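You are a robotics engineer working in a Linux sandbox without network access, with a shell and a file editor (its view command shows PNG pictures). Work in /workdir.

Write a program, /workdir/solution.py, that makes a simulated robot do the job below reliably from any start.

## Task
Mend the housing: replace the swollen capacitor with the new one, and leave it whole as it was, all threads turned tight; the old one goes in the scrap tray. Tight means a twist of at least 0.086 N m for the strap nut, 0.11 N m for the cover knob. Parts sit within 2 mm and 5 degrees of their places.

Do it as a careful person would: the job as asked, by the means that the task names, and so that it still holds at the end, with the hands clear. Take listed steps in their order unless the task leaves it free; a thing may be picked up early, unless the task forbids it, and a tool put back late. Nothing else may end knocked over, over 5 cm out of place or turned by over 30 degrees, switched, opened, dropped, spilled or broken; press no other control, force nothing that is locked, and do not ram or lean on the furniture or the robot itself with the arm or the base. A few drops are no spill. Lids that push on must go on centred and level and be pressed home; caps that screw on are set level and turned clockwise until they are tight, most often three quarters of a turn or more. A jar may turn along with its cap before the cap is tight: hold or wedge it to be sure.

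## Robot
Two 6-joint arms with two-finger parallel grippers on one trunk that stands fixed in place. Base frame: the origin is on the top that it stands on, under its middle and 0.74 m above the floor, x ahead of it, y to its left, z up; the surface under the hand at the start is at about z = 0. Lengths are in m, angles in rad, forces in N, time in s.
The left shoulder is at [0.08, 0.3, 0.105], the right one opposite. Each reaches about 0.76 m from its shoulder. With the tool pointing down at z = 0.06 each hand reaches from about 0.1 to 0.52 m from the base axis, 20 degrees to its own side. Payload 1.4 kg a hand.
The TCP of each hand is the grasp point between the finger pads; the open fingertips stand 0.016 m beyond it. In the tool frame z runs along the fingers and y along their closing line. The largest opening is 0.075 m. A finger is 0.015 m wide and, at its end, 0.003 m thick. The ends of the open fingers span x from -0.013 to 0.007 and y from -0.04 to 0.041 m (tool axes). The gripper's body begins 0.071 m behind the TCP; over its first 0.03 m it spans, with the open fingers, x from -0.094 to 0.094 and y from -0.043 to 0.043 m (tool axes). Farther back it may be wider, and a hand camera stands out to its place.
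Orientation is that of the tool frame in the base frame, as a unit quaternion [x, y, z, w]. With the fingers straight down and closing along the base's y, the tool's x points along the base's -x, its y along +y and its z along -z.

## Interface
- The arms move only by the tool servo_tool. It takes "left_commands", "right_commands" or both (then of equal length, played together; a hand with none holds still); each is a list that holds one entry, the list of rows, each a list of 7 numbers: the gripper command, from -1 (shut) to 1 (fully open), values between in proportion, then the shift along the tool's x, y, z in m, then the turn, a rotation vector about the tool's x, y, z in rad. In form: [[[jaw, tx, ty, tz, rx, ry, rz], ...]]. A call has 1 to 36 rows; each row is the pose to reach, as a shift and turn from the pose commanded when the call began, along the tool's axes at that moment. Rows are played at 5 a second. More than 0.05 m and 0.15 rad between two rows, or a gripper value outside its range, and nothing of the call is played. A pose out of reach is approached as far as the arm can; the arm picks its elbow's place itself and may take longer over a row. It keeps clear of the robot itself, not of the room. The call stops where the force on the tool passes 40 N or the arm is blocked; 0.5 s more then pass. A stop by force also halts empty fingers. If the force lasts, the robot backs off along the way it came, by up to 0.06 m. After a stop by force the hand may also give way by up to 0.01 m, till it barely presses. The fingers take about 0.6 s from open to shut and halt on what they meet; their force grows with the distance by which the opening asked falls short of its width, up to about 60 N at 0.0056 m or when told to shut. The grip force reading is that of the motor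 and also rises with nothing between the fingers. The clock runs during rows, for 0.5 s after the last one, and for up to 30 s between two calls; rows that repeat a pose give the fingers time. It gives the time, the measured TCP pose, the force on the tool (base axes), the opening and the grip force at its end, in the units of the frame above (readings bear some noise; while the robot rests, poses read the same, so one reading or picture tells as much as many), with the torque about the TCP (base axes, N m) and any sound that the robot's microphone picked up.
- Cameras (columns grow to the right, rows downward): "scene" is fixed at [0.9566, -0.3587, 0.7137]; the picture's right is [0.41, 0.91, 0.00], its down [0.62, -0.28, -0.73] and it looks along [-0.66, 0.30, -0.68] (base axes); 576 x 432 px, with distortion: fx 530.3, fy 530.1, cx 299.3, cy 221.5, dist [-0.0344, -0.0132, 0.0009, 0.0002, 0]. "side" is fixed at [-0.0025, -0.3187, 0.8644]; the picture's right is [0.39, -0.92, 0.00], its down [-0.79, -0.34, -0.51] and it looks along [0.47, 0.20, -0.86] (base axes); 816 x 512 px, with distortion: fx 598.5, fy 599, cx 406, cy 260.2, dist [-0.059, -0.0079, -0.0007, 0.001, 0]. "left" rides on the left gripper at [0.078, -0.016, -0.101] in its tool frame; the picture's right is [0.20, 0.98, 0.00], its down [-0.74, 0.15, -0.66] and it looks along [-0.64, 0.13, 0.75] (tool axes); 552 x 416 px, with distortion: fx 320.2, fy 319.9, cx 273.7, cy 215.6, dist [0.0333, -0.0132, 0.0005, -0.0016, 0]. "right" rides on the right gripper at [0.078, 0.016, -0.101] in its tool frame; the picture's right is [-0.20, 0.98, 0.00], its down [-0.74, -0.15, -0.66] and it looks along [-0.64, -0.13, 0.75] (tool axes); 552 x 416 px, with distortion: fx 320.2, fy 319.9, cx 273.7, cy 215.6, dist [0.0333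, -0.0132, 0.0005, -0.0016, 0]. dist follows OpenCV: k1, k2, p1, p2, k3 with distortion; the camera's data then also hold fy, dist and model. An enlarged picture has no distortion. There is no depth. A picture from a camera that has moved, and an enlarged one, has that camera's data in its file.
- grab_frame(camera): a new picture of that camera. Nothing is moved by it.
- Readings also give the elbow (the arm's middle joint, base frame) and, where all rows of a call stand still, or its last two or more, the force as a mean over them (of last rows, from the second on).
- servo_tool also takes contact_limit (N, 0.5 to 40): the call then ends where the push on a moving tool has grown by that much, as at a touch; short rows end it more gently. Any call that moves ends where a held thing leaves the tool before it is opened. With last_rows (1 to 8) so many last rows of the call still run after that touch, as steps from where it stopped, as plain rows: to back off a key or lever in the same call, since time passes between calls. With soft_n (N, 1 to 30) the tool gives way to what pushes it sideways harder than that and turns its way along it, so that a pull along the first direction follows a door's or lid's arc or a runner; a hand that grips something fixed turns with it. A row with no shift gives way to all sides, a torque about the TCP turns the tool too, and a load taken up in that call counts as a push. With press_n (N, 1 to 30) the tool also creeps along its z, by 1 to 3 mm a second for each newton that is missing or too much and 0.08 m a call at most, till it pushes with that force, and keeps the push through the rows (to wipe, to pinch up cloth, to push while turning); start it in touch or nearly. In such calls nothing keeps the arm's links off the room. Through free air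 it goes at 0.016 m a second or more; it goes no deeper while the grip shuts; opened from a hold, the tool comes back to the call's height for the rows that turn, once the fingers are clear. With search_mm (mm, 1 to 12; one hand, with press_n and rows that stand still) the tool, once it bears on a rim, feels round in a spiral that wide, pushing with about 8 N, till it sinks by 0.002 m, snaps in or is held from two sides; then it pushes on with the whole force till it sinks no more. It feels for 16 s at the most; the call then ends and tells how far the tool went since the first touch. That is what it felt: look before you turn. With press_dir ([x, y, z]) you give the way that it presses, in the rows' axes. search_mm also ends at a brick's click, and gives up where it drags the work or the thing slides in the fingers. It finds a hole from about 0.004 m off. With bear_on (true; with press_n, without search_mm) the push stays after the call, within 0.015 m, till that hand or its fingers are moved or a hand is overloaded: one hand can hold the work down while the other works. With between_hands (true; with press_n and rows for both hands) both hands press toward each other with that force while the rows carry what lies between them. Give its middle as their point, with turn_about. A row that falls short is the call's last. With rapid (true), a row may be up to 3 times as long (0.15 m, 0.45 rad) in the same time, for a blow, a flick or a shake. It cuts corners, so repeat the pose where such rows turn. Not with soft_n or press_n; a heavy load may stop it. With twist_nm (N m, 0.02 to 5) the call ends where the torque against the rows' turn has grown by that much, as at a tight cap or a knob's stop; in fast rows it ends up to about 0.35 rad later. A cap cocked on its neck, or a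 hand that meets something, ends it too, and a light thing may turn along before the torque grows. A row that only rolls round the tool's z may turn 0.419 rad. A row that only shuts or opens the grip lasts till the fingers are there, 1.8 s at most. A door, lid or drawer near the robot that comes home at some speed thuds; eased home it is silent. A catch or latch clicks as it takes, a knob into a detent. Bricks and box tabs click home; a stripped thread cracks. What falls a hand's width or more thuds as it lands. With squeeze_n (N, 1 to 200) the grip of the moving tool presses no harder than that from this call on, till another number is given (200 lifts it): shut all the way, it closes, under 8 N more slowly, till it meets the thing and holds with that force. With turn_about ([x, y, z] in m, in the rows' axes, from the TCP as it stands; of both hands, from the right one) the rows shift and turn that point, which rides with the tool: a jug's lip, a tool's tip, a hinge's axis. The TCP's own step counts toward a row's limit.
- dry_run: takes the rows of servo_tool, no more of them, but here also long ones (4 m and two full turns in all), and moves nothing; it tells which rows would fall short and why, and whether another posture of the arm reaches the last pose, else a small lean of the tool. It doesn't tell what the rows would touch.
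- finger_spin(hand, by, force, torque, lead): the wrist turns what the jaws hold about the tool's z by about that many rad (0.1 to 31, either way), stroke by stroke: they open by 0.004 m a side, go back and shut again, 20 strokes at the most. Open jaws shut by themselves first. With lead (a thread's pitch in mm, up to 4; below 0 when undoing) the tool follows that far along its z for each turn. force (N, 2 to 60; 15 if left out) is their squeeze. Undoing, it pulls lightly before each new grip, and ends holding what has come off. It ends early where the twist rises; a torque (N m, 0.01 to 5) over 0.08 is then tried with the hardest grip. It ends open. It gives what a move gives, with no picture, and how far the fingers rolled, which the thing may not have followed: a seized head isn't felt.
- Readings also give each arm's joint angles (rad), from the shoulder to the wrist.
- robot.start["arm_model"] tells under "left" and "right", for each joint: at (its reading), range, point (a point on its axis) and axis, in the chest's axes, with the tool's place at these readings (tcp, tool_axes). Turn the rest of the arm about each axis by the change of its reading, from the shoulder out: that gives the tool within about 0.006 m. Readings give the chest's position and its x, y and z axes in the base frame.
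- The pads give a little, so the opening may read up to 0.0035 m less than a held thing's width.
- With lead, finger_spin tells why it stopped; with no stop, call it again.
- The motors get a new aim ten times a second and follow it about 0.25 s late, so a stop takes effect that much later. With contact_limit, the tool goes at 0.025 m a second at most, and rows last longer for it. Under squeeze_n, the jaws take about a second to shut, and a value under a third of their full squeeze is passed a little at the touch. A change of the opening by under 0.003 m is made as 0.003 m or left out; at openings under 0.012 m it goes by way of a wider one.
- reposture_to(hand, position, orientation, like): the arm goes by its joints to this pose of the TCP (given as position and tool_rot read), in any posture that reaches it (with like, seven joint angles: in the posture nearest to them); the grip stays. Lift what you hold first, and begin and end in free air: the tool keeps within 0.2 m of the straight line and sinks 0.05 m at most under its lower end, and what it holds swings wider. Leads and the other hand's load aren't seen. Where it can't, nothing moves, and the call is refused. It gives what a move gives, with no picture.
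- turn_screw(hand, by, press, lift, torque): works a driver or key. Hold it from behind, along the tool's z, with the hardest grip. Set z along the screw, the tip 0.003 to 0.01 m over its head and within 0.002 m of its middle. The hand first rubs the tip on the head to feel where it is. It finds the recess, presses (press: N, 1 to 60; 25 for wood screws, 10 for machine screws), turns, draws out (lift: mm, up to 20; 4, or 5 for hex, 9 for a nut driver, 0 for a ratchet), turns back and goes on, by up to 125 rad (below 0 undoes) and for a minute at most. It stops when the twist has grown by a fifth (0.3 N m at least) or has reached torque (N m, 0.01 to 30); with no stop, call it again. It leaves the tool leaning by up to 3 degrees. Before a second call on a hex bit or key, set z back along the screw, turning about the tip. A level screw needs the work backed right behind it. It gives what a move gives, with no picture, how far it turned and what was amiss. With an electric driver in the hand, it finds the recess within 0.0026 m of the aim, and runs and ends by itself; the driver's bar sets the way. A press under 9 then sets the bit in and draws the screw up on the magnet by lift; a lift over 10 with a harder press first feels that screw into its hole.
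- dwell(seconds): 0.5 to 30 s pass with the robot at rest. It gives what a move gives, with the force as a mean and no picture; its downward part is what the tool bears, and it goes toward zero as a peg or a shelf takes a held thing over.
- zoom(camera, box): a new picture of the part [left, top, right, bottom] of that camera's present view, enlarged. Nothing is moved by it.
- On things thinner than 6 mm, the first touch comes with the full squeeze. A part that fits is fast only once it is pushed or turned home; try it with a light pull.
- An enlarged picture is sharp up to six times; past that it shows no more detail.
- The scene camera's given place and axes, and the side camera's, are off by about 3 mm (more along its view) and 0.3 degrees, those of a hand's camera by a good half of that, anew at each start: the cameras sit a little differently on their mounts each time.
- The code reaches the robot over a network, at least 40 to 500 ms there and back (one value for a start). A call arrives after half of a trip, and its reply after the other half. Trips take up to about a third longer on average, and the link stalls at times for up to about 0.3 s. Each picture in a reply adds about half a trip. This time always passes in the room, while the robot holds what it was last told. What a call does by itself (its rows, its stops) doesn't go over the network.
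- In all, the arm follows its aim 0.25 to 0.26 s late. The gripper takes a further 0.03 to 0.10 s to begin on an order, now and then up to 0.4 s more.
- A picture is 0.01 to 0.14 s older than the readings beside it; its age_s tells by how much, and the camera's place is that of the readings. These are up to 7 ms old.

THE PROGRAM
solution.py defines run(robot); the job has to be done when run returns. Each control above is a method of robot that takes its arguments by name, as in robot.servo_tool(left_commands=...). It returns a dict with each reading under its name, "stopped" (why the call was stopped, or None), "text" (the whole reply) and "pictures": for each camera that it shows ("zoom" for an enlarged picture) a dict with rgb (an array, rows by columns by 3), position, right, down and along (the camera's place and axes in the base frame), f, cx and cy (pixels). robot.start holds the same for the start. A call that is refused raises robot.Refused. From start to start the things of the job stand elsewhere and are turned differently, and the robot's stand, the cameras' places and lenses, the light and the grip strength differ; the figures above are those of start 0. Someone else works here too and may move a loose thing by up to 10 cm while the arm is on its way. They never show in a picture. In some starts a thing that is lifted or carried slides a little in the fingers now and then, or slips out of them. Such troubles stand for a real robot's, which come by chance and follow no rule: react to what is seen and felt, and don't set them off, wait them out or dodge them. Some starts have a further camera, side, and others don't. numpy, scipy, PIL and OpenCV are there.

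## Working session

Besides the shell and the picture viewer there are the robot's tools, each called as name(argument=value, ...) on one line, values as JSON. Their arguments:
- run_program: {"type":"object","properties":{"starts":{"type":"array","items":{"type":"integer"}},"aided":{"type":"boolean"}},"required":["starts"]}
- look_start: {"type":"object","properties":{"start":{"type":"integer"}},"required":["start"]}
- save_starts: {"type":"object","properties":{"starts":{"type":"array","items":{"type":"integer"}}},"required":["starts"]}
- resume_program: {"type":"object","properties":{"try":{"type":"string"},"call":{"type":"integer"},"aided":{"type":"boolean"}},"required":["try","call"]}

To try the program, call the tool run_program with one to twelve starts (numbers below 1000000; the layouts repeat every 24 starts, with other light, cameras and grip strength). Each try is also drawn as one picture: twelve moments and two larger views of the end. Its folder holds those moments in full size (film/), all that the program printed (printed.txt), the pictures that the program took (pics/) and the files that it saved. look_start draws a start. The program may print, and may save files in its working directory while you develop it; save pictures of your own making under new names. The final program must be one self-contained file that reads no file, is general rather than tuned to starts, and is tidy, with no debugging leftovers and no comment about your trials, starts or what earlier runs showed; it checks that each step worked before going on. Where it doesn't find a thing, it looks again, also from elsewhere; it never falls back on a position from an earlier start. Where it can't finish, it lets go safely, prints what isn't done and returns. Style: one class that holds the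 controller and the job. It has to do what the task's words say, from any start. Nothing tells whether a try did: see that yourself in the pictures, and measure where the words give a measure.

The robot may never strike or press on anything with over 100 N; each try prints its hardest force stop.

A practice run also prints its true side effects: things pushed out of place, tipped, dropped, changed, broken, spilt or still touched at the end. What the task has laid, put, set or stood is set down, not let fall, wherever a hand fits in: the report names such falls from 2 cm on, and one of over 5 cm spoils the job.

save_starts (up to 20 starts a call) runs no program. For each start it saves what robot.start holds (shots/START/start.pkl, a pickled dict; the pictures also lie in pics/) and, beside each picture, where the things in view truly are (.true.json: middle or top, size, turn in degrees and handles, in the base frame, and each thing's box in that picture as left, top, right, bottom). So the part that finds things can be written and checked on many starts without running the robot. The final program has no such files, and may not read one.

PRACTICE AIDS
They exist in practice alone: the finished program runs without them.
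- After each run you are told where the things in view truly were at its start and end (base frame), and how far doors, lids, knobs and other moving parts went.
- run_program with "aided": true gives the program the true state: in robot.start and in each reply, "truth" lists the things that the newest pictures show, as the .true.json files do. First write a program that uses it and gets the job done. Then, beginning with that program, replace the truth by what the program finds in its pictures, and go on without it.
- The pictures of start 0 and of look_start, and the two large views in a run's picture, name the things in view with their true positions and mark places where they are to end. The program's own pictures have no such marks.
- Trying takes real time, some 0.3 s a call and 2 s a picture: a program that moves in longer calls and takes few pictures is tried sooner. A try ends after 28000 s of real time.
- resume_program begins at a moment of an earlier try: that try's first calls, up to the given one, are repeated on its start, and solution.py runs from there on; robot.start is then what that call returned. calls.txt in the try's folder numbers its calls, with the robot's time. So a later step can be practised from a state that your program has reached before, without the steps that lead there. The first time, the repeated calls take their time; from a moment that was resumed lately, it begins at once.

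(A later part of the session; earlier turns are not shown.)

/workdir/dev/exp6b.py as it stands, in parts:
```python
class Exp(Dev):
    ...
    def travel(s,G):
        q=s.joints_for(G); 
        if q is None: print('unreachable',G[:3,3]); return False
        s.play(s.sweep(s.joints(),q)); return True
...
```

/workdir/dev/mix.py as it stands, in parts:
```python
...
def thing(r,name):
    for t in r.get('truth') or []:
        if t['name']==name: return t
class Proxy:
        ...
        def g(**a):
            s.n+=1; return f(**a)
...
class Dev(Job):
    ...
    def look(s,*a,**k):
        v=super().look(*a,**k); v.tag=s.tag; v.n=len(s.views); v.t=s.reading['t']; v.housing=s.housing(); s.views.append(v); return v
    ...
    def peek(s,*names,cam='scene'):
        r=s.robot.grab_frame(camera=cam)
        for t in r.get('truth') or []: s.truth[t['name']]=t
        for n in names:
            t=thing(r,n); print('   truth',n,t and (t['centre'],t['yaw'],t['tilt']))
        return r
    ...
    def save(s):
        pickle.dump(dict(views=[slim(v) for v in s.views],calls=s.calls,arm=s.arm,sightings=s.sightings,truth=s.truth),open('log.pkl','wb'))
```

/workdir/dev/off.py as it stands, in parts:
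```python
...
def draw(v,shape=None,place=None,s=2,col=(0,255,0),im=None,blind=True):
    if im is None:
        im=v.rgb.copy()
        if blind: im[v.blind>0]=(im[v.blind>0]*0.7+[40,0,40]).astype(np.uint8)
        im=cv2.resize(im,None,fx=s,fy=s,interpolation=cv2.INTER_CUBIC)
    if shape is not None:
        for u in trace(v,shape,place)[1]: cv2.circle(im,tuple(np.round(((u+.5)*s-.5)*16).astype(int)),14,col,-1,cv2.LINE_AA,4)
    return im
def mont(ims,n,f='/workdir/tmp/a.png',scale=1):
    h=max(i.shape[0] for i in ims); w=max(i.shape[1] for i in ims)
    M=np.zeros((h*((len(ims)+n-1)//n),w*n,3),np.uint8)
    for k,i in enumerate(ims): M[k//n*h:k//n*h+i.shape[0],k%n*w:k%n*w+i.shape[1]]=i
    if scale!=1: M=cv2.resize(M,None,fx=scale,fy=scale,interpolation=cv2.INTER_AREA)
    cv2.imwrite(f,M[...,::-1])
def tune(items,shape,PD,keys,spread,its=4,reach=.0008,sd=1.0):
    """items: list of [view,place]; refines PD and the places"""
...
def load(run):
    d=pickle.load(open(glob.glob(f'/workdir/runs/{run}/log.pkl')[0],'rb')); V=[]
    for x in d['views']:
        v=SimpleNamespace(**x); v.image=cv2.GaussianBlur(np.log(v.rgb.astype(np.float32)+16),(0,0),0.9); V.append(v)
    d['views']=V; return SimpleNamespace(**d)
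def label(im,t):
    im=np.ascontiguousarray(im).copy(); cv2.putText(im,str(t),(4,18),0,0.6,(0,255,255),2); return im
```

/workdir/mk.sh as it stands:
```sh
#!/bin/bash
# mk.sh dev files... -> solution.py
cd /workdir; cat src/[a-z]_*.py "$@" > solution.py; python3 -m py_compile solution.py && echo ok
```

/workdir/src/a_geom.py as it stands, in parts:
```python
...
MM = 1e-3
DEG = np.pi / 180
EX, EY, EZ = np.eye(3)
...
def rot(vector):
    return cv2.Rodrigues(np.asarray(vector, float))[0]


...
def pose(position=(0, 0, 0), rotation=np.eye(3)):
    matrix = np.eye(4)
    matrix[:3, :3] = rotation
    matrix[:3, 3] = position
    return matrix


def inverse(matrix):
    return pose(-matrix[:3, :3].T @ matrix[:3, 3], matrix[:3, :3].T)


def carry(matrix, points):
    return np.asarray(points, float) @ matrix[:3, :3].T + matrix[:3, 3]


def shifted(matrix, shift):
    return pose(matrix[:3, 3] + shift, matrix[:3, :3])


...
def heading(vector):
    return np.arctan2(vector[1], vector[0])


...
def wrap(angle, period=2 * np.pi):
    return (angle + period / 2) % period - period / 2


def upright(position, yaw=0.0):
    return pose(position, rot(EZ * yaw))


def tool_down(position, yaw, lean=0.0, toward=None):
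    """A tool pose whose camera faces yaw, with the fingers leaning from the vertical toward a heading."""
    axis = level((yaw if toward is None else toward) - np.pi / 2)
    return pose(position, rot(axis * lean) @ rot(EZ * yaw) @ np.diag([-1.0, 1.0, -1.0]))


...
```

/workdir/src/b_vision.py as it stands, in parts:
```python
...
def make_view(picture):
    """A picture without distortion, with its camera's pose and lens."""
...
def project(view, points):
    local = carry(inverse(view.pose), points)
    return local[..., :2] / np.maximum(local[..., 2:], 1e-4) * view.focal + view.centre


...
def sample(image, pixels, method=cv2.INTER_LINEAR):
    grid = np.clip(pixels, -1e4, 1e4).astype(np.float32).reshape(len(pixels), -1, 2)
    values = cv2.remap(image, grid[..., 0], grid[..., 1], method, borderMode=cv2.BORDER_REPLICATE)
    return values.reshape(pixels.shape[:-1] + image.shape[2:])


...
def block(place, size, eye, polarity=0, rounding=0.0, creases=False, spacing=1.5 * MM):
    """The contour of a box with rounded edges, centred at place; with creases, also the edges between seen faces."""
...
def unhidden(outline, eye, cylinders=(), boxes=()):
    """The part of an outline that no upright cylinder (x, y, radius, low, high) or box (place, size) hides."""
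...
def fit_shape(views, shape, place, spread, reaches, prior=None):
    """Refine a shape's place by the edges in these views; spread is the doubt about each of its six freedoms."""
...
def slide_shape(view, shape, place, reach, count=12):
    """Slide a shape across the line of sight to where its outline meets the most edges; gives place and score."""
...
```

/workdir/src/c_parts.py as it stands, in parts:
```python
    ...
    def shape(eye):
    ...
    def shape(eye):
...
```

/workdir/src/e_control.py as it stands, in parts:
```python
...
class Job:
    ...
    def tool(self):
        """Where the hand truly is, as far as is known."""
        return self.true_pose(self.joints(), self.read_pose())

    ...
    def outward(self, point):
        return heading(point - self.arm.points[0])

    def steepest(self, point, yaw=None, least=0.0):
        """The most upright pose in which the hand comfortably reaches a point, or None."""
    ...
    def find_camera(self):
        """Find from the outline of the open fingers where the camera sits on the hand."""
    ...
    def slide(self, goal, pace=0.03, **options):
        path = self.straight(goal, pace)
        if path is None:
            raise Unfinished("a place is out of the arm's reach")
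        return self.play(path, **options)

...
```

resume_program(try="023_start16", call=547, aided=true)

```text
start 16: the program ran to its end; ended at 830 s after 51 calls; force stops 0; side effects: sw worn is still touched; picture: runs/024_start16/film.png
truly, at the start (base frame, m): brown switch housing middle [0.376, -0.137, 0.049], turned -17.0 degrees; housing cover middle [0.376, -0.137, 0.052], turned -17.0 degrees; new capacitor middle [0.67, -0.077, 0.021], turned 40.0 degrees; cover knob middle [0.376, -0.137, 0.097], turned -17.0 degrees; scrap top [0.13, -0.075, 0.004], turned -9.0 degrees; switch housing leaflet middle [0.406, 0.135, 0.133], turned 8.0 degrees; scrap tray middle [0.13, -0.075, 0.015], turned -9.0 degrees; spares board middle [0.692, -0.102, 0.01], turned 36.0 degrees
truly, at the end (base frame, m): brown switch housing middle [0.376, -0.138, 0.049], turned -18.0 degrees; capacitor strap middle [0.25, -0.289, 0.007], turned -88.0 degrees; housing cover middle [0.494, -0.249, 0.036], turned -32.0 degrees; new capacitor middle [0.67, -0.077, 0.021], turned 40.0 degrees; strap nut middle [0.35, -0.289, 0.006], turned 12.0 degrees; strap nut middle [0.311, -0.27, 0.006], turned -37.0 degrees; cover knob middle [0.251, -0.199, 0.009], turned -63.0 degrees; swollen capacitor middle [0.366, -0.167, 0.056], turned -18.0 degrees; scrap top [0.13, -0.075, 0.004], turned -9.0 degrees; switch housing leaflet middle [0.406, 0.135, 0.133], turned 8.0 degrees; scrap tray middle [0.13, -0.075, 0.015], turned -9.0 degrees; spares board middle [0.692, -0.102, 0.01], turned 36.0 degrees
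04, 0.01] gap 0.0372 31.0  
over 0 1.2 plain t 770.6 p [ -0.33 -31.97  69.08] F [-0.3, -0.8, 0.9] Tq [-0.05, 0.02, 0.02] gap 0.0372 30.9  
   truth swollen capacitor ([0.366, -0.165, 0.046], -18.0, 0)
 down t 772.3 p [ -0.61 -32.    66.1 ] F [-0.8, -0.8, 6.7] Tq [0.11, 0.09, -0.04] gap 0.0372 31.1  
 push t 774.9 p [ -0.84 -32.47  65.69] F [1.1, 1.9, 12.4] Tq [0.05, 0.19, 0.0] gap 0.0372 31.0  
   truth swollen capacitor ([0.366, -0.166, 0.044], -18.0, 1)
   truth brown switch housing ([0.376, -0.138, 0.049], -18.0, 0)
 out t 776.5 p [  1.84 -30.34  79.47] F [-1.0, -0.7, -1.3] Tq [0.01, -0.04, 0.02] gap 0.0372 31.0  
over 0 -2 search t 780.0 p [  1.18 -35.61  69.41] F [-1.6, -1.2, -1.0] Tq [0.0, 0.0, -0.02] gap 0.0372 31.2  
   truth swollen capacitor ([0.366, -0.169, 0.046], -18.0, 0)
 search t 797.7 p [  2.42 -33.45  65.61] F [0.7, 1.5, 9.5] Tq [0.0, 0.03, 0.02] gap 0.0372 30.1  ['the right tool went since the first touch: [0.0004, -0.0001, -0.0001]']
   truth swollen capacitor ([0.369, -0.168, 0.043], -19.0, 1)
   truth brown switch housing ([0.376, -0.138, 0.049], -18.0, 0)
 out t 799.3 p [  2.31 -33.36  66.31] F [-2.2, -1.1, 1.3] Tq [-0.01, 0.03, 0.01] gap 0.0372 30.8  
over 1.5 1.5 search t 802.4 p [  2.73 -32.32  66.04] F [0.2, -0.4, 5.3] Tq [-0.07, 0.01, -0.01] gap 0.0372 31.3  
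   truth swollen capacitor ([0.369, -0.168, 0.043], -18.0, 1)
 search t 819.5 p [  2.59 -31.58  65.49] F [0.1, 0.1, 9.8] Tq [-0.13, 0.01, 0.0] gap 0.0372 30.6  ['the right tool went since the first touch: [0.0004, -0.0001, -0.0001]']
   truth swollen capacitor ([0.37, -0.168, 0.043], -18.0, 1)
   truth brown switch housing ([0.376, -0.138, 0.049], -18.0, 0)
 out t 821.1 p [  3.08 -31.34  66.56] F [0.7, -0.7, 1.3] Tq [-0.05, -0.05, -0.06] gap 0.0372 31.5  
over -1.5 0 search t 824.4 p [ -2.27 -33.54  65.89] F [-0.7, -1.7, 1.4] Tq [-0.02, -0.07, -0.04] gap 0.0372 31.2  
   truth swollen capacitor ([0.365, -0.167, 0.043], -18.0, 0)
 search t 828.0 p [ -0.33 -33.3   59.96] F [0.4, 0.9, 1.7] Tq [0.02, 0.15, -0.03] gap 0.0372 31.4 stopped in row 10 (right hand): it sank and bears again, or is held from two sides; the commanded pose is now the measured one ['the right tool went since the first touch: [0.0006, -0.0004, -0.0067]', 'heard: snap']
   truth swollen capacitor ([0.366, -0.167, 0.037], -18.0, 1)
   truth brown switch housing ([0.376, -0.138, 0.049], -18.0, 0)
 out t 830.0 p [ -0.81 -33.29  79.7 ] F [-1.3, -0.3, -1.6] Tq [-0.01, -0.03, 0.0] gap 0.0372 31.1  ['heard: pop']
```

```bash
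cd /workdir && cat runs/024_start16/printed.txt | cut -c1-420 | sed 's/Tq \[[^]]*\]//'
```

```text
over 0 0 plain t 752.6 p [  0.63 -32.97  69.  ] F [1.3, 0.7, -0.2]  gap 0.0372 30.6  
   truth swollen capacitor ([0.367, -0.167, 0.046], -18.0, 0)
 down t 754.3 p [  0.54 -33.63  65.02] F [2.1, 1.8, 6.0]  gap 0.0372 31.2  
 push t 756.7 p [  0.34 -33.61  62.33] F [0.8, 0.8, 11.4]  gap 0.0372 30.9  
   truth swollen capacitor ([0.367, -0.168, 0.04], -18.0, 1)
   truth brown switch housing ([0.376, -0.138, 0.049], -18.0, 0)
 out t 758.5 p [  0.16 -33.17  80.27] F [-0.5, -0.3, -1.7]  gap 0.0372 30.4  
over 1.2 0 plain t 761.2 p [  1.3  -33.27  68.58] F [-1.2, -0.3, -1.4]  gap 0.0372 30.9  
   truth swollen capacitor ([0.367, -0.167, 0.045], -18.0, 0)
 down t 762.9 p [  1.29 -33.63  65.9 ] F [1.3, 2.1, 5.7]  gap 0.0372 30.6  
 push t 765.3 p [  0.82 -34.04  64.12] F [0.9, 1.2, 12.8]  gap 0.0372 30.7  
   truth swollen capacitor ([0.367, -0.168, 0.042], -18.0, 1)
   truth brown switch housing ([0.376, -0.138, 0.049], -18.0, 0)
 out t 767.1 p [  1.74 -32.86  79.9 ] F [-1.5, 0.1, -2.4]  gap 0.0372 31.0  
over 0 1.2 plain t 770.6 p [ -0.33 -31.97  69.08] F [-0.3, -0.8, 0.9]  gap 0.0372 30.9  
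   truth swollen capacitor ([0.366, -0.165, 0.046], -18.0, 0)
 down t 772.3 p [ -0.61 -32.    66.1 ] F [-0.8, -0.8, 6.7]  gap 0.0372 31.1  
 push t 774.9 p [ -0.84 -32.47  65.69] F [1.1, 1.9, 12.4]  gap 0.0372 31.0  
   truth swollen capacitor ([0.366, -0.166, 0.044], -18.0, 1)
   truth brown switch housing ([0.376, -0.138, 0.049], -18.0, 0)
 out t 776.5 p [  1.84 -30.34  79.47] F [-1.0, -0.7, -1.3]  gap 0.0372 31.0  
over 0 -2 search t 780.0 p [  1.18 -35.61  69.41] F [-1.6, -1.2, -1.0]  gap 0.0372 31.2  
   truth swollen capacitor ([0.366, -0.169, 0.046], -18.0, 0)
 search t 797.7 p [  2.42 -33.45  65.61] F [0.7, 1.5, 9.5]  gap 0.0372 30.1  ['the right tool went since the first touch: [0.0004, -0.0001, -0.0001]']
   truth swollen capacitor ([0.369, -0.168, 0.043], -19.0, 1)
   truth brown switch housing ([0.376, -0.138, 0.049], -18.0, 0)
 out t 799.3 p [  2.31 -33.36  66.31] F [-2.2, -1.1, 1.3]  gap 0.0372 30.8  
over 1.5 1.5 search t 802.4 p [  2.73 -32.32  66.04] F [0.2, -0.4, 5.3]  gap 0.0372 31.3  
   truth swollen capacitor ([0.369, -0.168, 0.043], -18.0, 1)
 search t 819.5 p [  2.59 -31.58  65.49] F [0.1, 0.1, 9.8]  gap 0.0372 30.6  ['the right tool went since the first touch: [0.0004, -0.0001, -0.0001]']
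   truth swollen capacitor ([0.37, -0.168, 0.043], -18.0, 1)
   truth brown switch housing ([0.376, -0.138, 0.049], -18.0, 0)
 out t 821.1 p [  3.08 -31.34  66.56] F [0.7, -0.7, 1.3]  gap 0.0372 31.5  
over -1.5 0 search t 824.4 p [ -2.27 -33.54  65.89] F [-0.7, -1.7, 1.4]  gap 0.0372 31.2  
   truth swollen capacitor ([0.365, -0.167, 0.043], -18.0, 0)
 search t 828.0 p [ -0.33 -33.3   59.96] F [0.4, 0.9, 1.7]  gap 0.0372 31.4 stopped in row 10 (right hand): it sank and bears again, or is held from two sides; the commanded pose is now the measured one ['the right tool went since the first touch: [0.0006, -0.0004, -0.0067]', 'heard: snap']
   truth swollen capacitor ([0.366, -0.167, 0.037], -18.0, 1)
   truth brown switch housing ([0.376, -0.138, 0.049], -18.0, 0)
 out t 830.0 p [ -0.81 -33.29  79.7 ] F [-1.3, -0.3, -1.6]  gap 0.0372 31.1  ['heard: pop']
```

```bash
cd /workdir
python3 - <<'E'
exec(open('dev/off.py').read())
ims=[]
for k in range(24):
    S=pickle.load(open(f'shots/{k}/start.pkl','rb')); P=S['pictures']
    v=make_view(P['scene']); ims.append(label(cv2.resize(v.rgb,(400,300),interpolation=cv2.INTER_AREA),f"{k}{'s' if 'side' in P else ''}"))
    print(k,v.pose[:3,3],v.focal[0].round(),v.size,'side' in P and np.round(P['side']['position'],2))
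mont(ims,5)
E
```

```text
0 [ 0.96 -0.36  0.71] 530.0 [576 432] [-0.   -0.32  0.86]
1 [0.92 0.07 0.87] 560.0 [576 432] [1.44 0.5  0.62]
2 [-0.1  -0.03  0.63] 335.0 [576 432] [1.08 0.07 0.68]
3 [ 0.99 -0.23  0.75] 534.0 [576 432] [1.44 0.65 0.48]
4 [1.04 0.2  0.78] 494.0 [576 432] [1.78 0.38 1.01]
5 [-0.19 -0.3   0.65] 527.0 [576 432] [-0.67  0.88  1.09]
6 [ 0.85 -0.32  0.91] 457.0 [576 432] [ 1.22 -0.53  1.52]
7 [-0.37 -0.04  0.61] 491.0 [576 432] [ 1.16 -0.39  0.49]
8 [ 1.15 -0.14  1.08] 578.0 [576 432] [-0.15  0.6   0.85]
9 [-0.03 -0.18  0.89] 503.0 [576 432] [-0.7   0.91  1.03]
10 [ 1.08 -0.06  0.68] 513.0 [576 432] [-0.46  0.68  0.88]
11 [-0.16  0.46  0.92] 552.0 [576 432] [-0.29 -0.9   0.79]
12 [-0.26  0.25  1.34] 578.0 [576 432] [-0.49 -0.7   0.91]
13 [0.95 0.37 0.82] 464.0 [576 432] [1.55 0.25 1.36]
14 [1.08 0.35 0.64] 459.0 [576 432] [1.66 0.63 1.02]
15 [-0.09  0.01  0.64] 317.0 [576 432] [-0.08 -0.03  0.89]
16 [ 0.84 -0.38  0.81] 480.0 [576 432] [ 1.25 -0.68  1.36]
17 [-0.58 -0.34  0.89] 578.0 [576 432] [0.89 0.07 0.91]
18 [-0.06 -0.37  0.86] 531.0 [576 432] [-0.45 -0.66  1.44]
19 [-0.05  0.13  0.88] 524.0 [576 432] [-0.6  -1.02  1.04]
20 [ 0.89 -0.13  0.84] 578.0 [576 432] [ 1.42 -0.28  1.35]
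21 [ 0.86 -0.29  0.88] 466.0 [576 432] [-0.02  0.16  0.88]
22 [-0.1   0.02  0.63] 291.0 [576 432] [-0.08 -0.31  0.78]
23 [-0.43 -1.12  1.11] 578.0 [576 432] [-0.27 -0.16  0.71]
```

View /workdir/tmp/a.png

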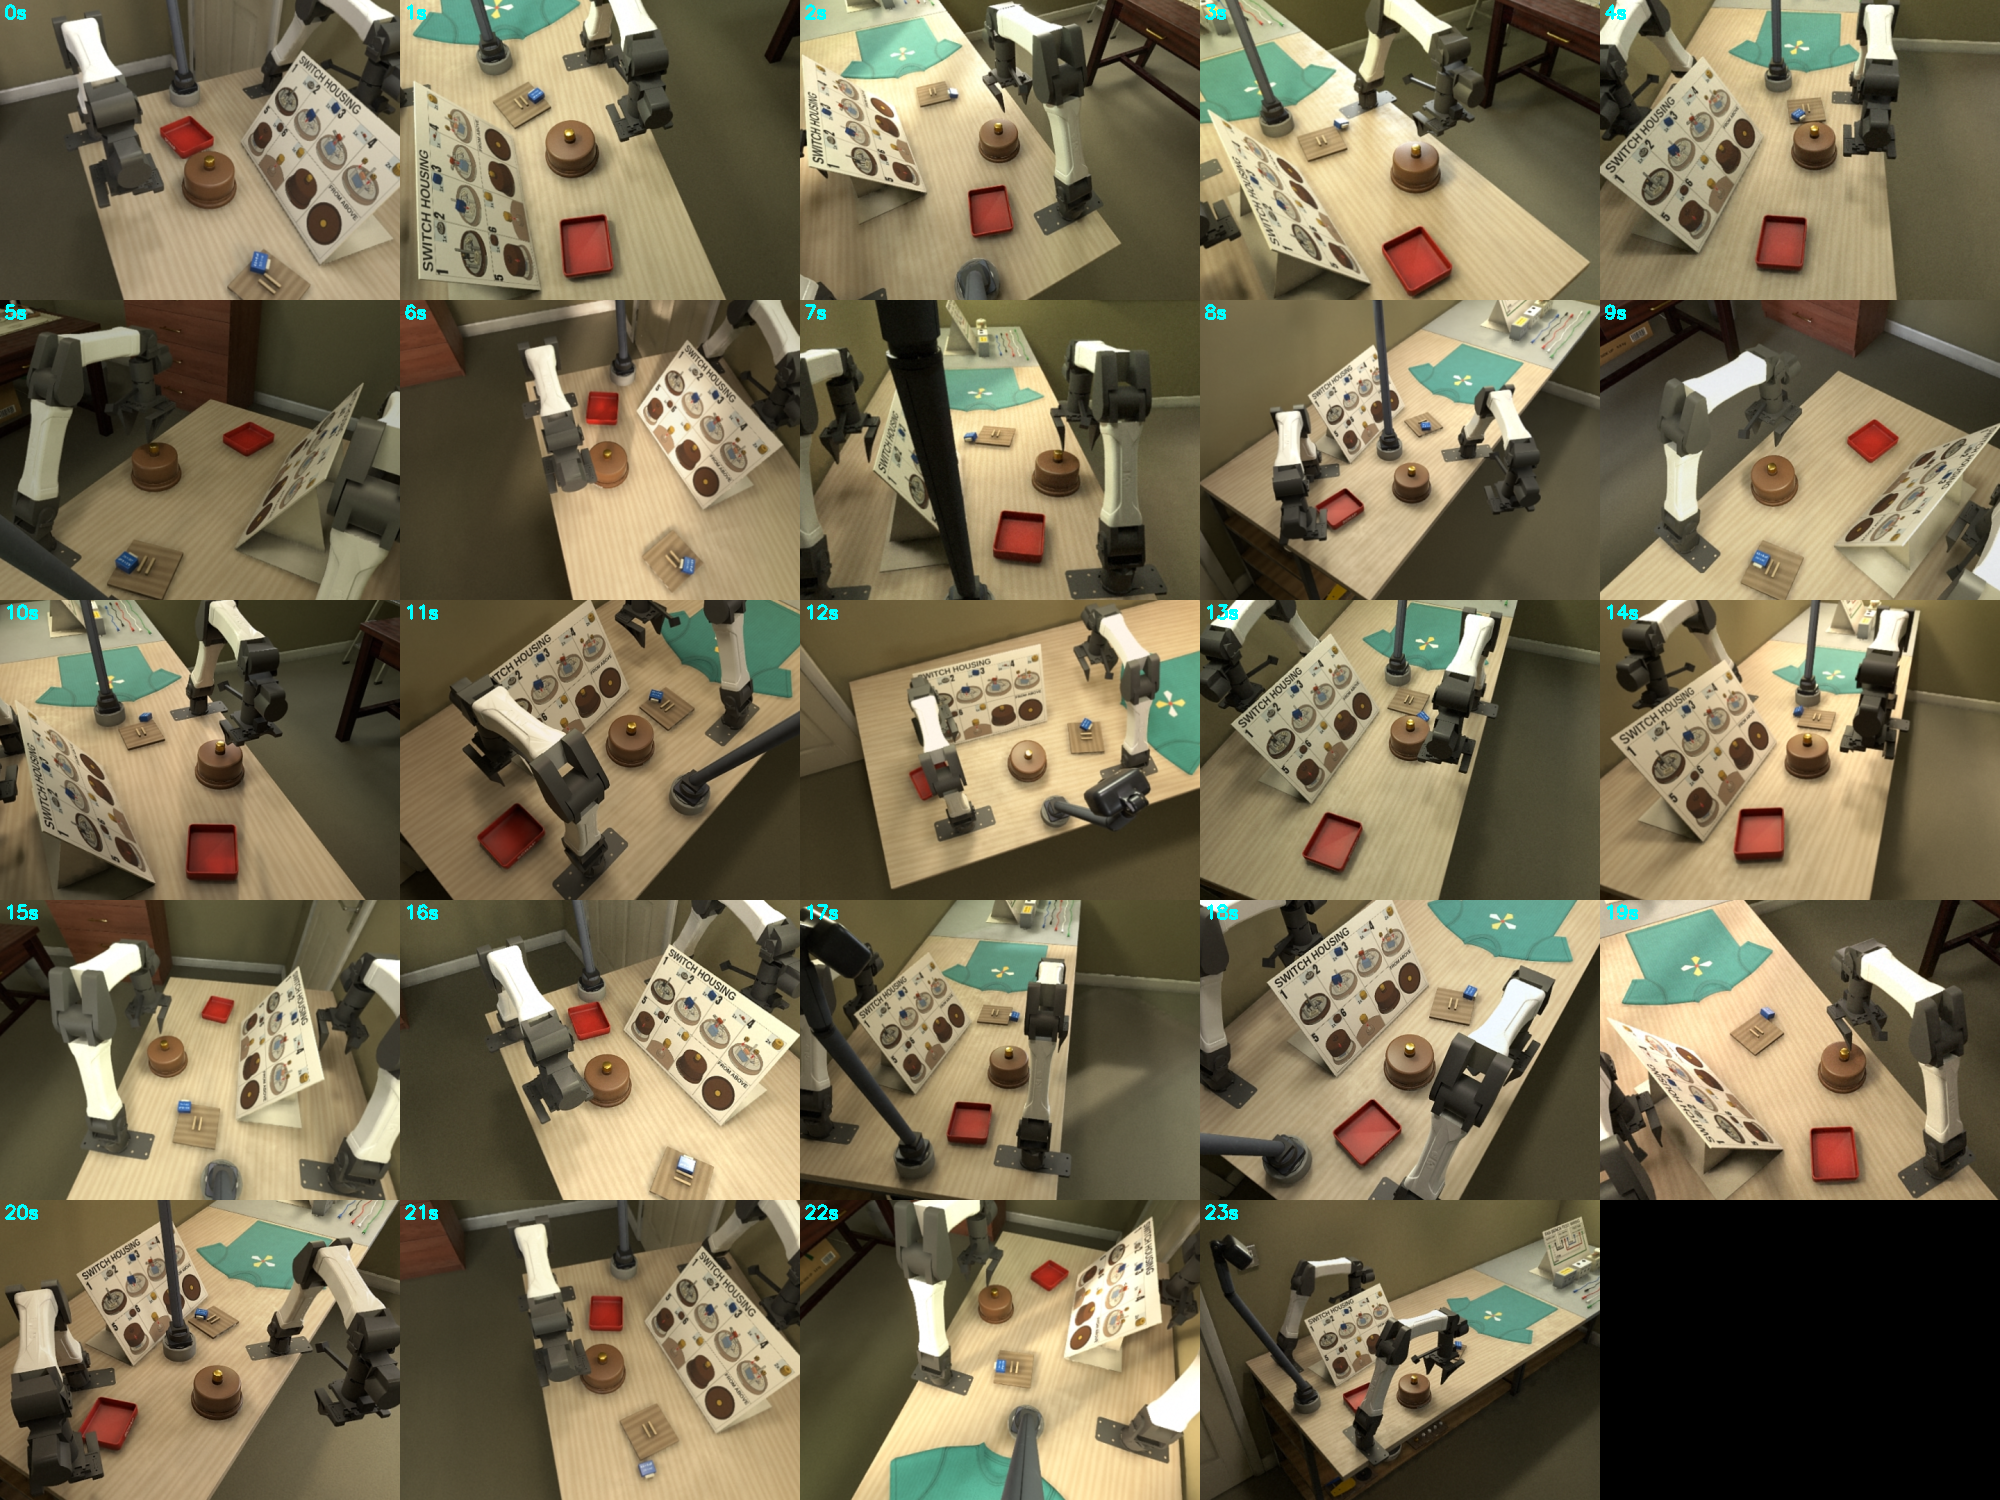

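```bash
cd /workdir && cat > dev/exp16.py <<'E'
def run(robot):
    for k,b in enumerate(([300,90,480,225],[400,130,576,262],[310,170,490,305])):
        r=robot.zoom(camera='scene',box=b); cv2.imwrite('leaf%d.png'%k,r['pictures']['zoom']['rgb'][...,::-1])
E
./mk.sh dev/exp16.py
```

```text
ok
```

run_program(starts=[16], aided=true)

```text
start 16: the program ran to its end; ended at 0 s after 3 calls; force stops 0; side effects: none; picture: runs/025_start16/film.png
truly, at the start (base frame, m): brown switch housing middle [0.376, -0.137, 0.049], turned -17.0 degrees; housing cover middle [0.376, -0.137, 0.052], turned -17.0 degrees; new capacitor middle [0.67, -0.077, 0.021], turned 40.0 degrees; cover knob middle [0.376, -0.137, 0.097], turned -17.0 degrees; scrap top [0.13, -0.075, 0.004], turned -9.0 degrees; switch housing leaflet middle [0.406, 0.135, 0.133], turned 8.0 degrees; scrap tray middle [0.13, -0.075, 0.015], turned -9.0 degrees; spares board middle [0.692, -0.102, 0.01], turned 36.0 degrees
truly, at the end (base frame, m): brown switch housing middle [0.376, -0.137, 0.049], turned -17.0 degrees; housing cover middle [0.376, -0.137, 0.052], turned -17.0 degrees; new capacitor middle [0.67, -0.077, 0.021], turned 40.0 degrees; cover knob middle [0.376, -0.137, 0.097], turned -17.0 degrees; scrap top [0.13, -0.075, 0.004], turned -9.0 degrees; switch housing leaflet middle [0.406, 0.135, 0.133], turned 8.0 degrees; scrap tray middle [0.13, -0.075, 0.015], turned -9.0 degrees; spares board middle [0.692, -0.102, 0.01], turned 36.0 degrees
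```

```bash
cd /workdir && python3 - <<'E'
exec(open('dev/off.py').read())
mont([cv2.imread(f)[...,::-1] for f in sorted(glob.glob('runs/025_start16/leaf*.png'))],3)
E
```

```text
(no output)
```

View /workdir/tmp/a.png

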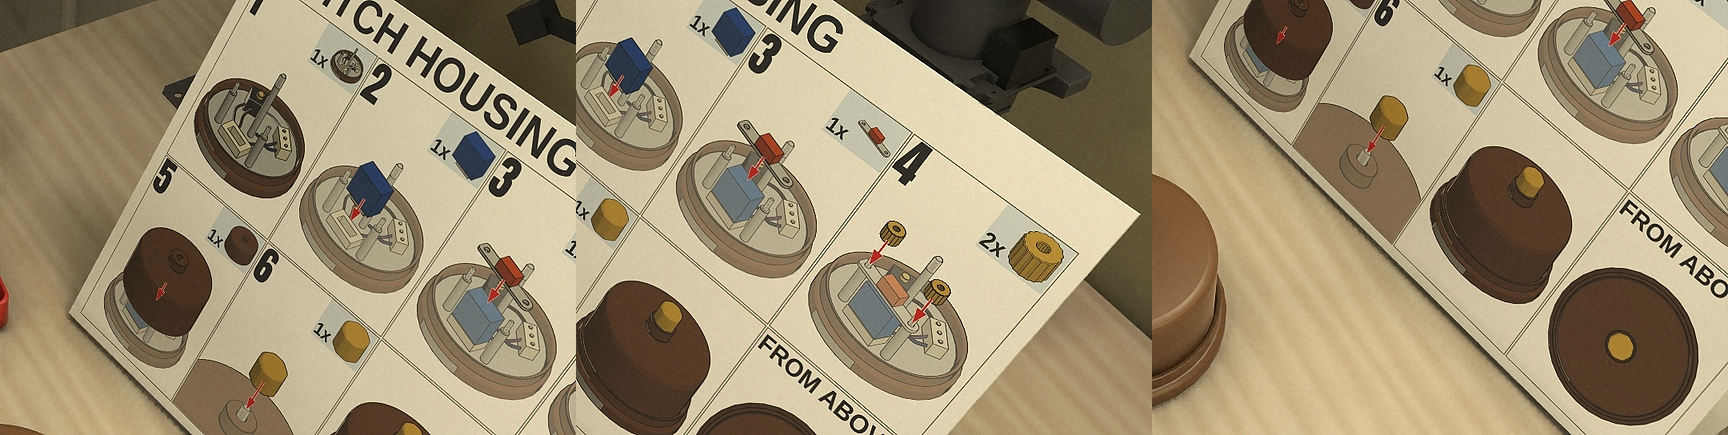

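```bash
cd /workdir && cat >> dev/off.py <<'E'
def truths(k):
    T={}
    for f in glob.glob(f'/workdir/shots/{k}/pics/*.true.json'):
        for t in json.load(open(f))['things']: T[t['name']]=t
    return T
E
python3 - <<'E'
exec(open('dev/off.py').read())
for k in range(24):
    T=truths(k); H=np.array(T['brown switch housing']['centre']); sh=np.array([.06,.3 if H[1]>-.05 else -.3,0])
    def pol(n): p=np.array(T[n]['centre'])-sh; return np.hypot(*p[:2]),heading(p)/DEG
    c=T['new capacitor']; r,a=pol('new capacitor'); L=T['switch housing leaflet']; Lp=upright(L['centre'],L['yaw']*DEG); rel=carry(inverse(Lp),H)
    B=T['spares board']; cb=carry(inverse(upright(B['centre'],B['yaw']*DEG)),c['centre'])
    print(k,'L' if sh[1]>0 else 'R','H r%.2f a%4.0f yaw%4.0f'%(*pol('brown switch housing'),T['brown switch housing']['yaw']),'| cap r%.3f a%4.0f relyaw%4.0f tilt%3d z%.3f'%(r,a,wrap((c['yaw']-a)*DEG)/DEG,c['tilt'],c['centre'][2]),'onboard',(cb[:2]*1000).round(),'| tray r%.2f a%4.0f'%pol('scrap tray'),'| H in leaf',rel[:2].round(2))
E
```

```text
0 R H r0.39 a  32 yaw -34 | cap r0.618 a  20 relyaw -61 tilt 90 z0.021 onboard [-39.  22.] | tray r0.26 a  58 | H in leaf [-0.07 -0.24]
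1 L H r0.36 a -26 yaw 165 | cap r0.241 a -61 relyaw-179 tilt 90 z0.021 onboard [ -7. -44.] | tray r0.61 a -18 | H in leaf [ 0.11 -0.24]
2 R H r0.30 a  16 yaw  27 | cap r0.622 a  13 relyaw -21 tilt114 z0.017 onboard [-35. -73.] | tray r0.22 a  66 | H in leaf [-0.15 -0.36]
3 L H r0.38 a -12 yaw-173 | cap r0.149 a -66 relyaw -13 tilt 90 z0.016 onboard [ 50. -83.] | tray r0.63 a -23 | H in leaf [ 0.   -0.36]
4 L H r0.31 a -27 yaw-173 | cap r0.243 a -57 relyaw  19 tilt 90 z0.021 onboard [-40.  28.] | tray r0.62 a -19 | H in leaf [ 0.19 -0.27]
5 L H r0.34 a  -9 yaw-154 | cap r0.214 a -71 relyaw -19 tilt 90 z0.021 onboard [  5. -39.] | tray r0.66 a -17 | H in leaf [ 0.07 -0.4 ]
6 R H r0.34 a  22 yaw  37 | cap r0.715 a  20 relyaw 128 tilt 97 z0.023 onboard [35. 16.] | tray r0.20 a  65 | H in leaf [-0.04 -0.3 ]
7 R H r0.34 a   9 yaw  16 | cap r0.665 a  27 relyaw  41 tilt 90 z0.015 onboard [-41.  82.] | tray r0.22 a  55 | H in leaf [ 0.03 -0.36]Traceback (most recent call last):
  File "<stdin>", line 5, in <module>
KeyError: 'switch housing leaflet'
```

```bash
cd /workdir && python3 - <<'E'
exec(open('dev/off.py').read())
for k in range(8,24):
    T=truths(k); H=np.array(T['brown switch housing']['centre']); sh=np.array([.06,.3 if H[1]>-.05 else -.3,0])
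    def pol(n): p=np.array(T[n]['centre'])-sh; return np.hypot(*p[:2]),heading(p)/DEG
    c=T['new capacitor']; r,a=pol('new capacitor'); L=T.get('switch housing leaflet'); rel=carry(inverse(upright(L['centre'],L['yaw']*DEG)),H) if L else np.zeros(3)
    B=T.get('spares board',c); cb=carry(inverse(upright(B['centre'],B['yaw']*DEG)),c['centre'])
    print(k,'L' if sh[1]>0 else 'R','H r%.2f a%4.0f yaw%4.0f'%(*pol('brown switch housing'),T['brown switch housing']['yaw']),'| cap r%.3f a%4.0f relyaw%4.0f tilt%3d z%.3f'%(r,a,wrap((c['yaw']-a)*DEG)/DEG,c['tilt'],c['centre'][2]),'onboard',(cb[:2]*1000).round(),'| tray r%.2f a%4.0f'%pol('scrap tray'),'| H in leaf',rel[:2].round(2))
E
cat > dev/exp16.py <<'E'
def run(robot):
    s=Exp(robot)
    try:
        c=np.array(thing(robot.start,'new capacitor')['centre']); s.arm=s.arms['left']
        s.slide(s.steepest(s.tool()[:3,3]+[0,0,0.04])); s.find_camera()
        s.travel(s.steepest(c+[0,0,.13])); s.tag='cap'; az=s.outward(c)
        for dy,L in ((0,0),(1,0),(1.9,0),(-1,0),(-1.9,0),(0,.6),(-1,.5),(1,.5)):
            G=tool_down(c+[0,0,.05],az+dy,L)
            if s.travel(shifted(G,[0,0,.05])): s.slide(G); s.look(c,.035); s.slide(shifted(G,[0,0,.05]))
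        s.look(c,.12); s.peek('new capacitor','spares board')
    finally: s.save()
E
./mk.sh dev/mix.py dev/exp6b.py dev/exp10.py dev/exp16.py
```

```text
8 L H r0.29 a -60 yaw 166 | cap r0.213 a-142 relyaw-132 tilt 97 z0.023 onboard [0. 0.] | tray r0.55 a -68 | H in leaf [0. 0.]
9 L H r0.29 a -15 yaw 160 | cap r0.214 a -68 relyaw 172 tilt 90 z0.021 onboard [ -6. -37.] | tray r0.63 a -21 | H in leaf [ 0.19 -0.35]
10 L H r0.34 a -10 yaw 148 | cap r0.194 a -91 relyaw-127 tilt 79 z0.016 onboard [ 76. -37.] | tray r0.60 a -17 | H in leaf [ 0.03 -0.38]
11 L H r0.35 a -63 yaw -82 | cap r0.542 a -66 relyaw  91 tilt 90 z0.021 onboard [-2. 46.] | tray r0.21 a  25 | H in leaf [ 0.04 -0.23]
12 L H r0.30 a -63 yaw-123 | cap r0.559 a -68 relyaw-162 tilt 90 z0.021 onboard [ 5. 43.] | tray r0.19 a  19 | H in leaf [ 0.09 -0.24]
13 L H r0.29 a -30 yaw-159 | cap r0.195 a -46 relyaw -71 tilt 90 z0.016 onboard [-71. -75.] | tray r0.67 a -20 | H in leaf [ 0.11 -0.26]
14 L H r0.36 a -30 yaw-108 | cap r0.307 a -80 relyaw -93 tilt 65 z0.014 onboard [25. 77.] | tray r0.64 a -19 | H in leaf [ 0.14 -0.23]
15 L H r0.30 a -13 yaw 163 | cap r0.209 a -53 relyaw -31 tilt 90 z0.021 onboard [-46. -47.] | tray r0.62 a -19 | H in leaf [ 0.03 -0.35]
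16 R H r0.36 a  27 yaw -17 | cap r0.649 a  20 relyaw  20 tilt 90 z0.021 onboard [-3. 33.] | tray r0.24 a  73 | H in leaf [-0.07 -0.27]
17 R H r0.34 a  20 yaw  69 | cap r0.653 a  13 relyaw -15 tilt100 z0.013 onboard [ -9. -76.] | tray r0.21 a  66 | H in leaf [-0.02 -0.33]
18 R H r0.37 a  34 yaw -37 | cap r0.646 a  17 relyaw 167 tilt 90 z0.021 onboard [ 50. -46.] | tray r0.21 a  64 | H in leaf [-0.07 -0.23]
19 R H r0.35 a   9 yaw  20 | cap r0.667 a  12 relyaw-178 tilt 66 z0.014 onboard [ 35. -79.] | tray r0.26 a  55 | H in leaf [-0.15 -0.37]
20 L H r0.29 a -57 yaw 150 | cap r0.279 a-134 relyaw  14 tilt 90 z0.021 onboard [0. 0.] | tray r0.56 a -71 | H in leaf [0. 0.]
21 R H r0.36 a  19 yaw   3 | cap r0.667 a  14 relyaw-102 tilt 90 z0.010 onboard [ 89. -55.] | tray r0.23 a  54 | H in leaf [-0.09 -0.3 ]
22 L H r0.33 a -13 yaw 176 | cap r0.193 a -63 relyaw  75 tilt 90 z0.021 onboard [  5. -47.] | tray r0.60 a -22 | H in leaf [ 0.06 -0.38]
23 R H r0.29 a  13 yaw  -7 | cap r0.673 a  15 relyaw  32 tilt 98 z0.023 onboard [ 25. -24.] | tray r0.21 a  56 | H in leaf [-0.04 -0.37]
ok
```

run_program(starts=[1,5], aided=true)

```text
start 1: the program ran to its end; ended at 55 s after 37 calls; force stops 0; side effects: none; picture: runs/026_start1/film.png
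truly, at the start (base frame, m): brown switch housing middle [0.389, 0.142, 0.049], turned 165.0 degrees; housing cover middle [0.389, 0.142, 0.052], turned 165.0 degrees; new capacitor middle [0.177, 0.089, 0.021], turned 120.0 degrees; cover knob middle [0.389, 0.142, 0.097], turned 165.0 degrees; scrap top [0.641, 0.111, 0.004], turned 171.0 degrees; switch housing leaflet middle [0.493, -0.099, 0.133], turned 179.0 degrees; scrap tray middle [0.641, 0.111, 0.015], turned 171.0 degrees; spares board middle [0.187, 0.046, 0.01], turned -158.0 degrees
truly, at the end (base frame, m): brown switch housing middle [0.389, 0.142, 0.049], turned 165.0 degrees; housing cover middle [0.389, 0.142, 0.052], turned 165.0 degrees; new capacitor middle [0.177, 0.089, 0.021], turned 120.0 degrees; cover knob middle [0.389, 0.142, 0.097], turned 165.0 degrees; scrap top [0.641, 0.111, 0.004], turned 171.0 degrees; spares board middle [0.187, 0.046, 0.01], turned -158.0 degrees; switch housing leaflet middle [0.493, -0.099, 0.133], turned 179.0 degrees
   truth new capacitor ([0.177, 0.089, 0.021], 120.0, 90)
   truth spares board ([0.187, 0.046, 0.01], -158.0, 0)

start 5: the program ran to its end; ended at 50 s after 37 calls; force stops 0; side effects: none; picture: runs/026_start5/film.png
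truly, at the start (base frame, m): brown switch housing middle [0.4, 0.244, 0.049], turned -154.0 degrees; housing cover middle [0.4, 0.244, 0.052], turned -154.0 degrees; new capacitor middle [0.129, 0.097, 0.021], turned -90.0 degrees; cover knob middle [0.4, 0.244, 0.097], turned -154.0 degrees; scrap top [0.69, 0.108, 0.004], turned 164.0 degrees; switch housing leaflet middle [0.509, -0.142, 0.133], turned -174.0 degrees; spares board middle [0.145, 0.061, 0.01], turned -164.0 degrees; scrap tray middle [0.69, 0.108, 0.015], turned 164.0 degrees
truly, at the end (base frame, m): brown switch housing middle [0.4, 0.244, 0.049], turned -154.0 degrees; housing cover middle [0.4, 0.244, 0.052], turned -154.0 degrees; new capacitor middle [0.129, 0.097, 0.021], turned -90.0 degrees; cover knob middle [0.4, 0.244, 0.097], turned -154.0 degrees; scrap top [0.69, 0.108, 0.004], turned 164.0 degrees; spares board middle [0.145, 0.061, 0.01], turned -164.0 degrees; switch housing leaflet middle [0.509, -0.142, 0.133], turned -174.0 degrees
   truth new capacitor ([0.129, 0.097, 0.021], -90.0, 90)
   truth spares board ([0.145, 0.061, 0.01], -164.0, 0)
```

```bash
cd /workdir && python3 - <<'E'
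exec(open('dev/off.py').read())
V=load('026_start1').views[1:]+load('026_start5').views[1:4]
mont([label(v.rgb,i) for i,v in enumerate(V)],4,scale=.8)
E
```

```text
(no output)
```

View /workdir/tmp/a.png

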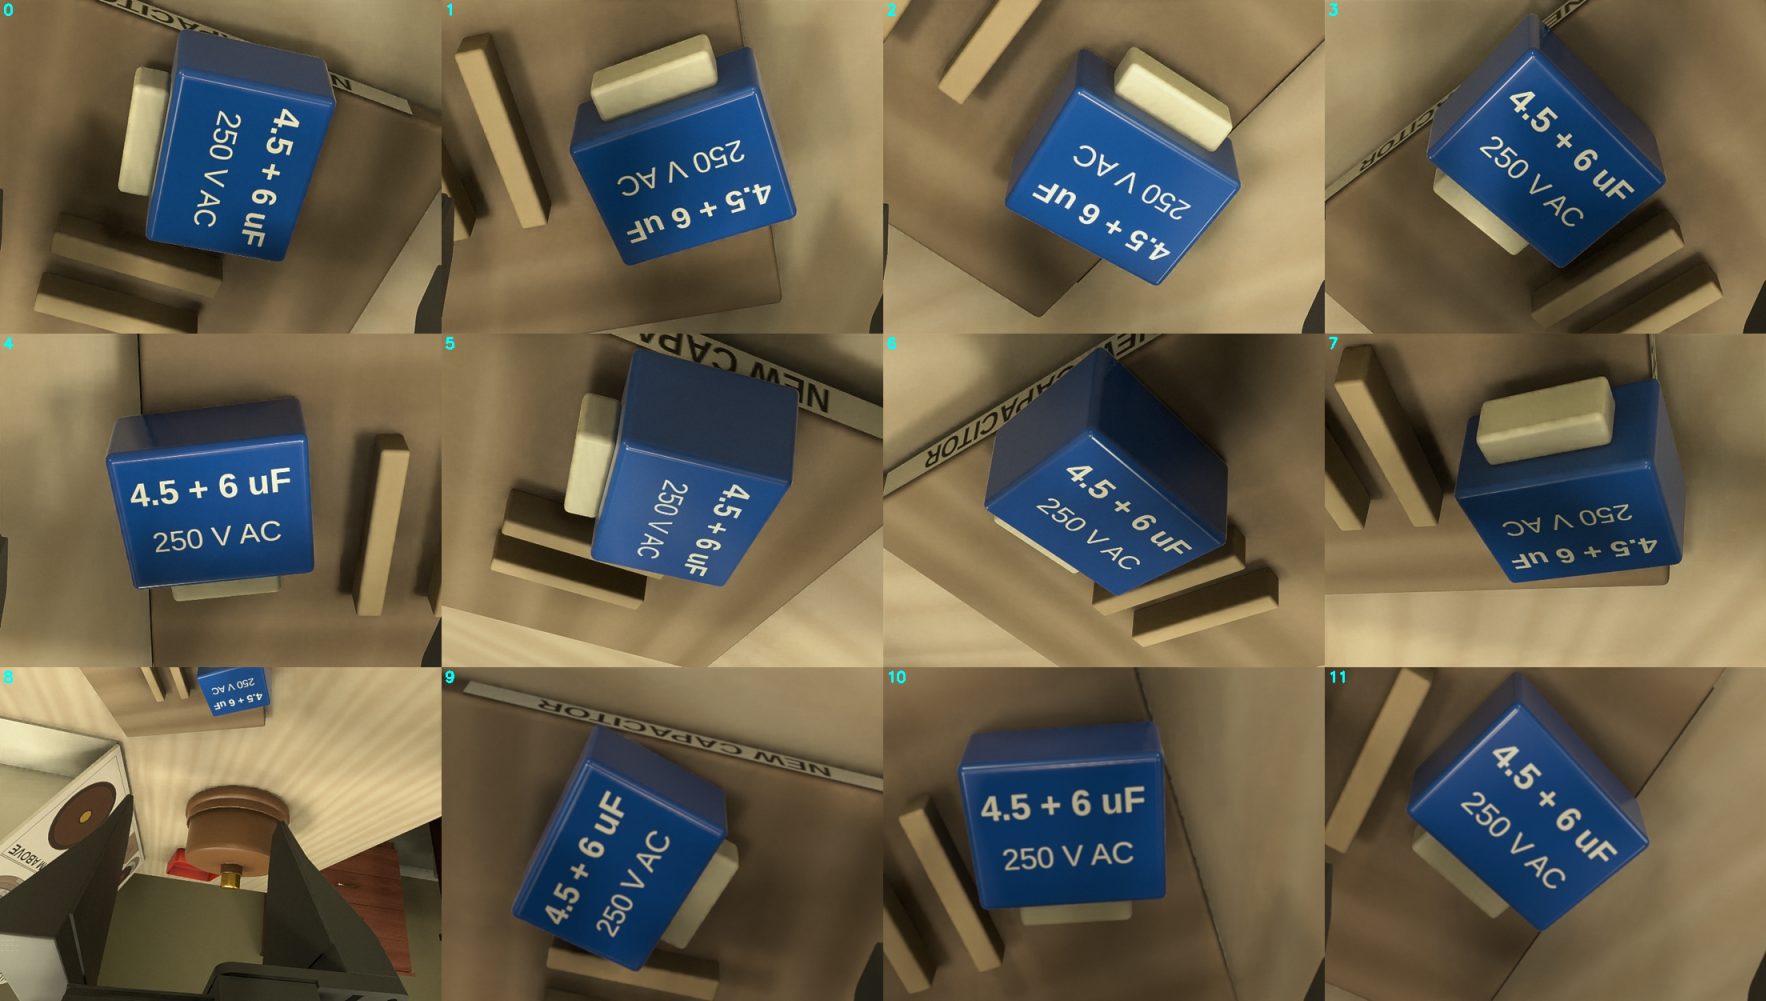

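```bash
cd /workdir && cat > tmp/i4.py <<'E'
exec(open('dev/off.py').read())
OP=dict(l=38.1,w=20.1,h=31.1,rho=1.2,pl=24.1,pw=10.1,ph=6.1,prho=1.2)
def sh(eye):
    P={k:v*MM for k,v in OP.items()}
    body=(pose((0,0,-P['h']/2)),np.array([P['l'],P['w'],P['h']])); plug=(pose((0,0,-P['h']-P['ph']/2+.001)),np.array([P['pl'],P['pw'],P['ph']+.002]))
    b=unhidden(block(*body,eye,0,P['rho']),eye,[],[(pose((0,0,-.034)),(.025,.011,.007))])
    p=block(*plug,eye,-1,P['prho'],spacing=MM); p=unhidden(p[p[:,2]<-.0322],eye,[],[(pose((0,0,-.0155)),(.039,.021,.0315))])
    return np.vstack([b,p])
I=[]
for run in('026_start1','026_start5'):
    d=load(run); t=d.truth['new capacitor']
    for v in d.views[1:9]:
        H=pose(t['centre'],rot(EZ*t['yaw']*DEG)@rot(EX*np.pi/2))@pose((0,0,.0185))
        p,_=slide_shape(v,sh,H,.012); f=fit_shape([v],sh,p,np.r_[[.01]*3,.05,.05,.05],np.array([3,2,1,1])*MM,H); I.append([v,f.place]); print(round(f.support,2),end=' ')
K=[k for k in OP if k!='l']; OP['l']=38
tune(I,sh,OP,K,np.r_[[.01]*3,.04,.04,.04],its=4,reach=.0012,sd=1)
mont([draw(I[k][0],sh,I[k][1],1) for k in (0,1,3,5,7,10)],3)
E
python3 tmp/i4.py
python3 - <<'E'
exec(open('/workdir/dev/off.py').read())
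d=load('026_start1'); B=d.truth['spares board']; P=upright(np.r_[B['centre'][:2],0],B['yaw']*DEG)
ims=[]
for k in (2,3,5):
    v=d.views[k]; g=np.stack(np.meshgrid(np.linspace(-.07,.07,561),np.linspace(-.07,.07,561)),-1)
    im=sample(v.rgb,project(v,carry(P,np.concatenate([g,0*g[...,:1]+.02],-1)))).copy()
    im[::40,::4]=(0,255,0); im[::4,::40]=(0,255,0); ims.append(im)
a=cv2.imread('/workdir/tmp/a.png')[...,::-1]; b=np.hstack(ims); M=np.zeros((a.shape[0]+b.shape[0],max(a.shape[1],b.shape[1]),3),np.uint8); M[:a.shape[0],:a.shape[1]]=a; M[a.shape[0]:,:b.shape[1]]=b
cv2.imwrite('/workdir/tmp/a.png',cv2.resize(M,None,fx=.8,fy=.8,interpolation=cv2.INTER_AREA)[...,::-1])
E
```

```text
0.88 0.89 0.87 0.93 0.93 0.91 0.89 0.91 0.81 0.92 0.91 0.87 0.9 0.81 0.92 0.91 median gap 0.083 {'w': 19.98, 'h': 30.53, 'rho': 1.15, 'pl': 23.93, 'pw': 9.69, 'ph': 6.58, 'prho': 1.09}
median gap 0.052 {'w': 20.05, 'h': 30.31, 'rho': 1.39, 'pl': 23.78, 'pw': 9.63, 'ph': 6.73, 'prho': 1.01}
median gap 0.046 {'w': 20.03, 'h': 30.08, 'rho': 1.3, 'pl': 23.75, 'pw': 9.64, 'ph': 6.95, 'prho': 0.99}
median gap 0.039 {'w': 20.02, 'h': 30.0, 'rho': 1.31, 'pl': 23.73, 'pw': 9.65, 'ph': 7.03, 'prho': 0.99}
sd {'w': 0.1, 'h': 0.05, 'rho': 0.15, 'pl': 0.12, 'pw': 0.18, 'ph': 0.06, 'prho': 0.22}
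```

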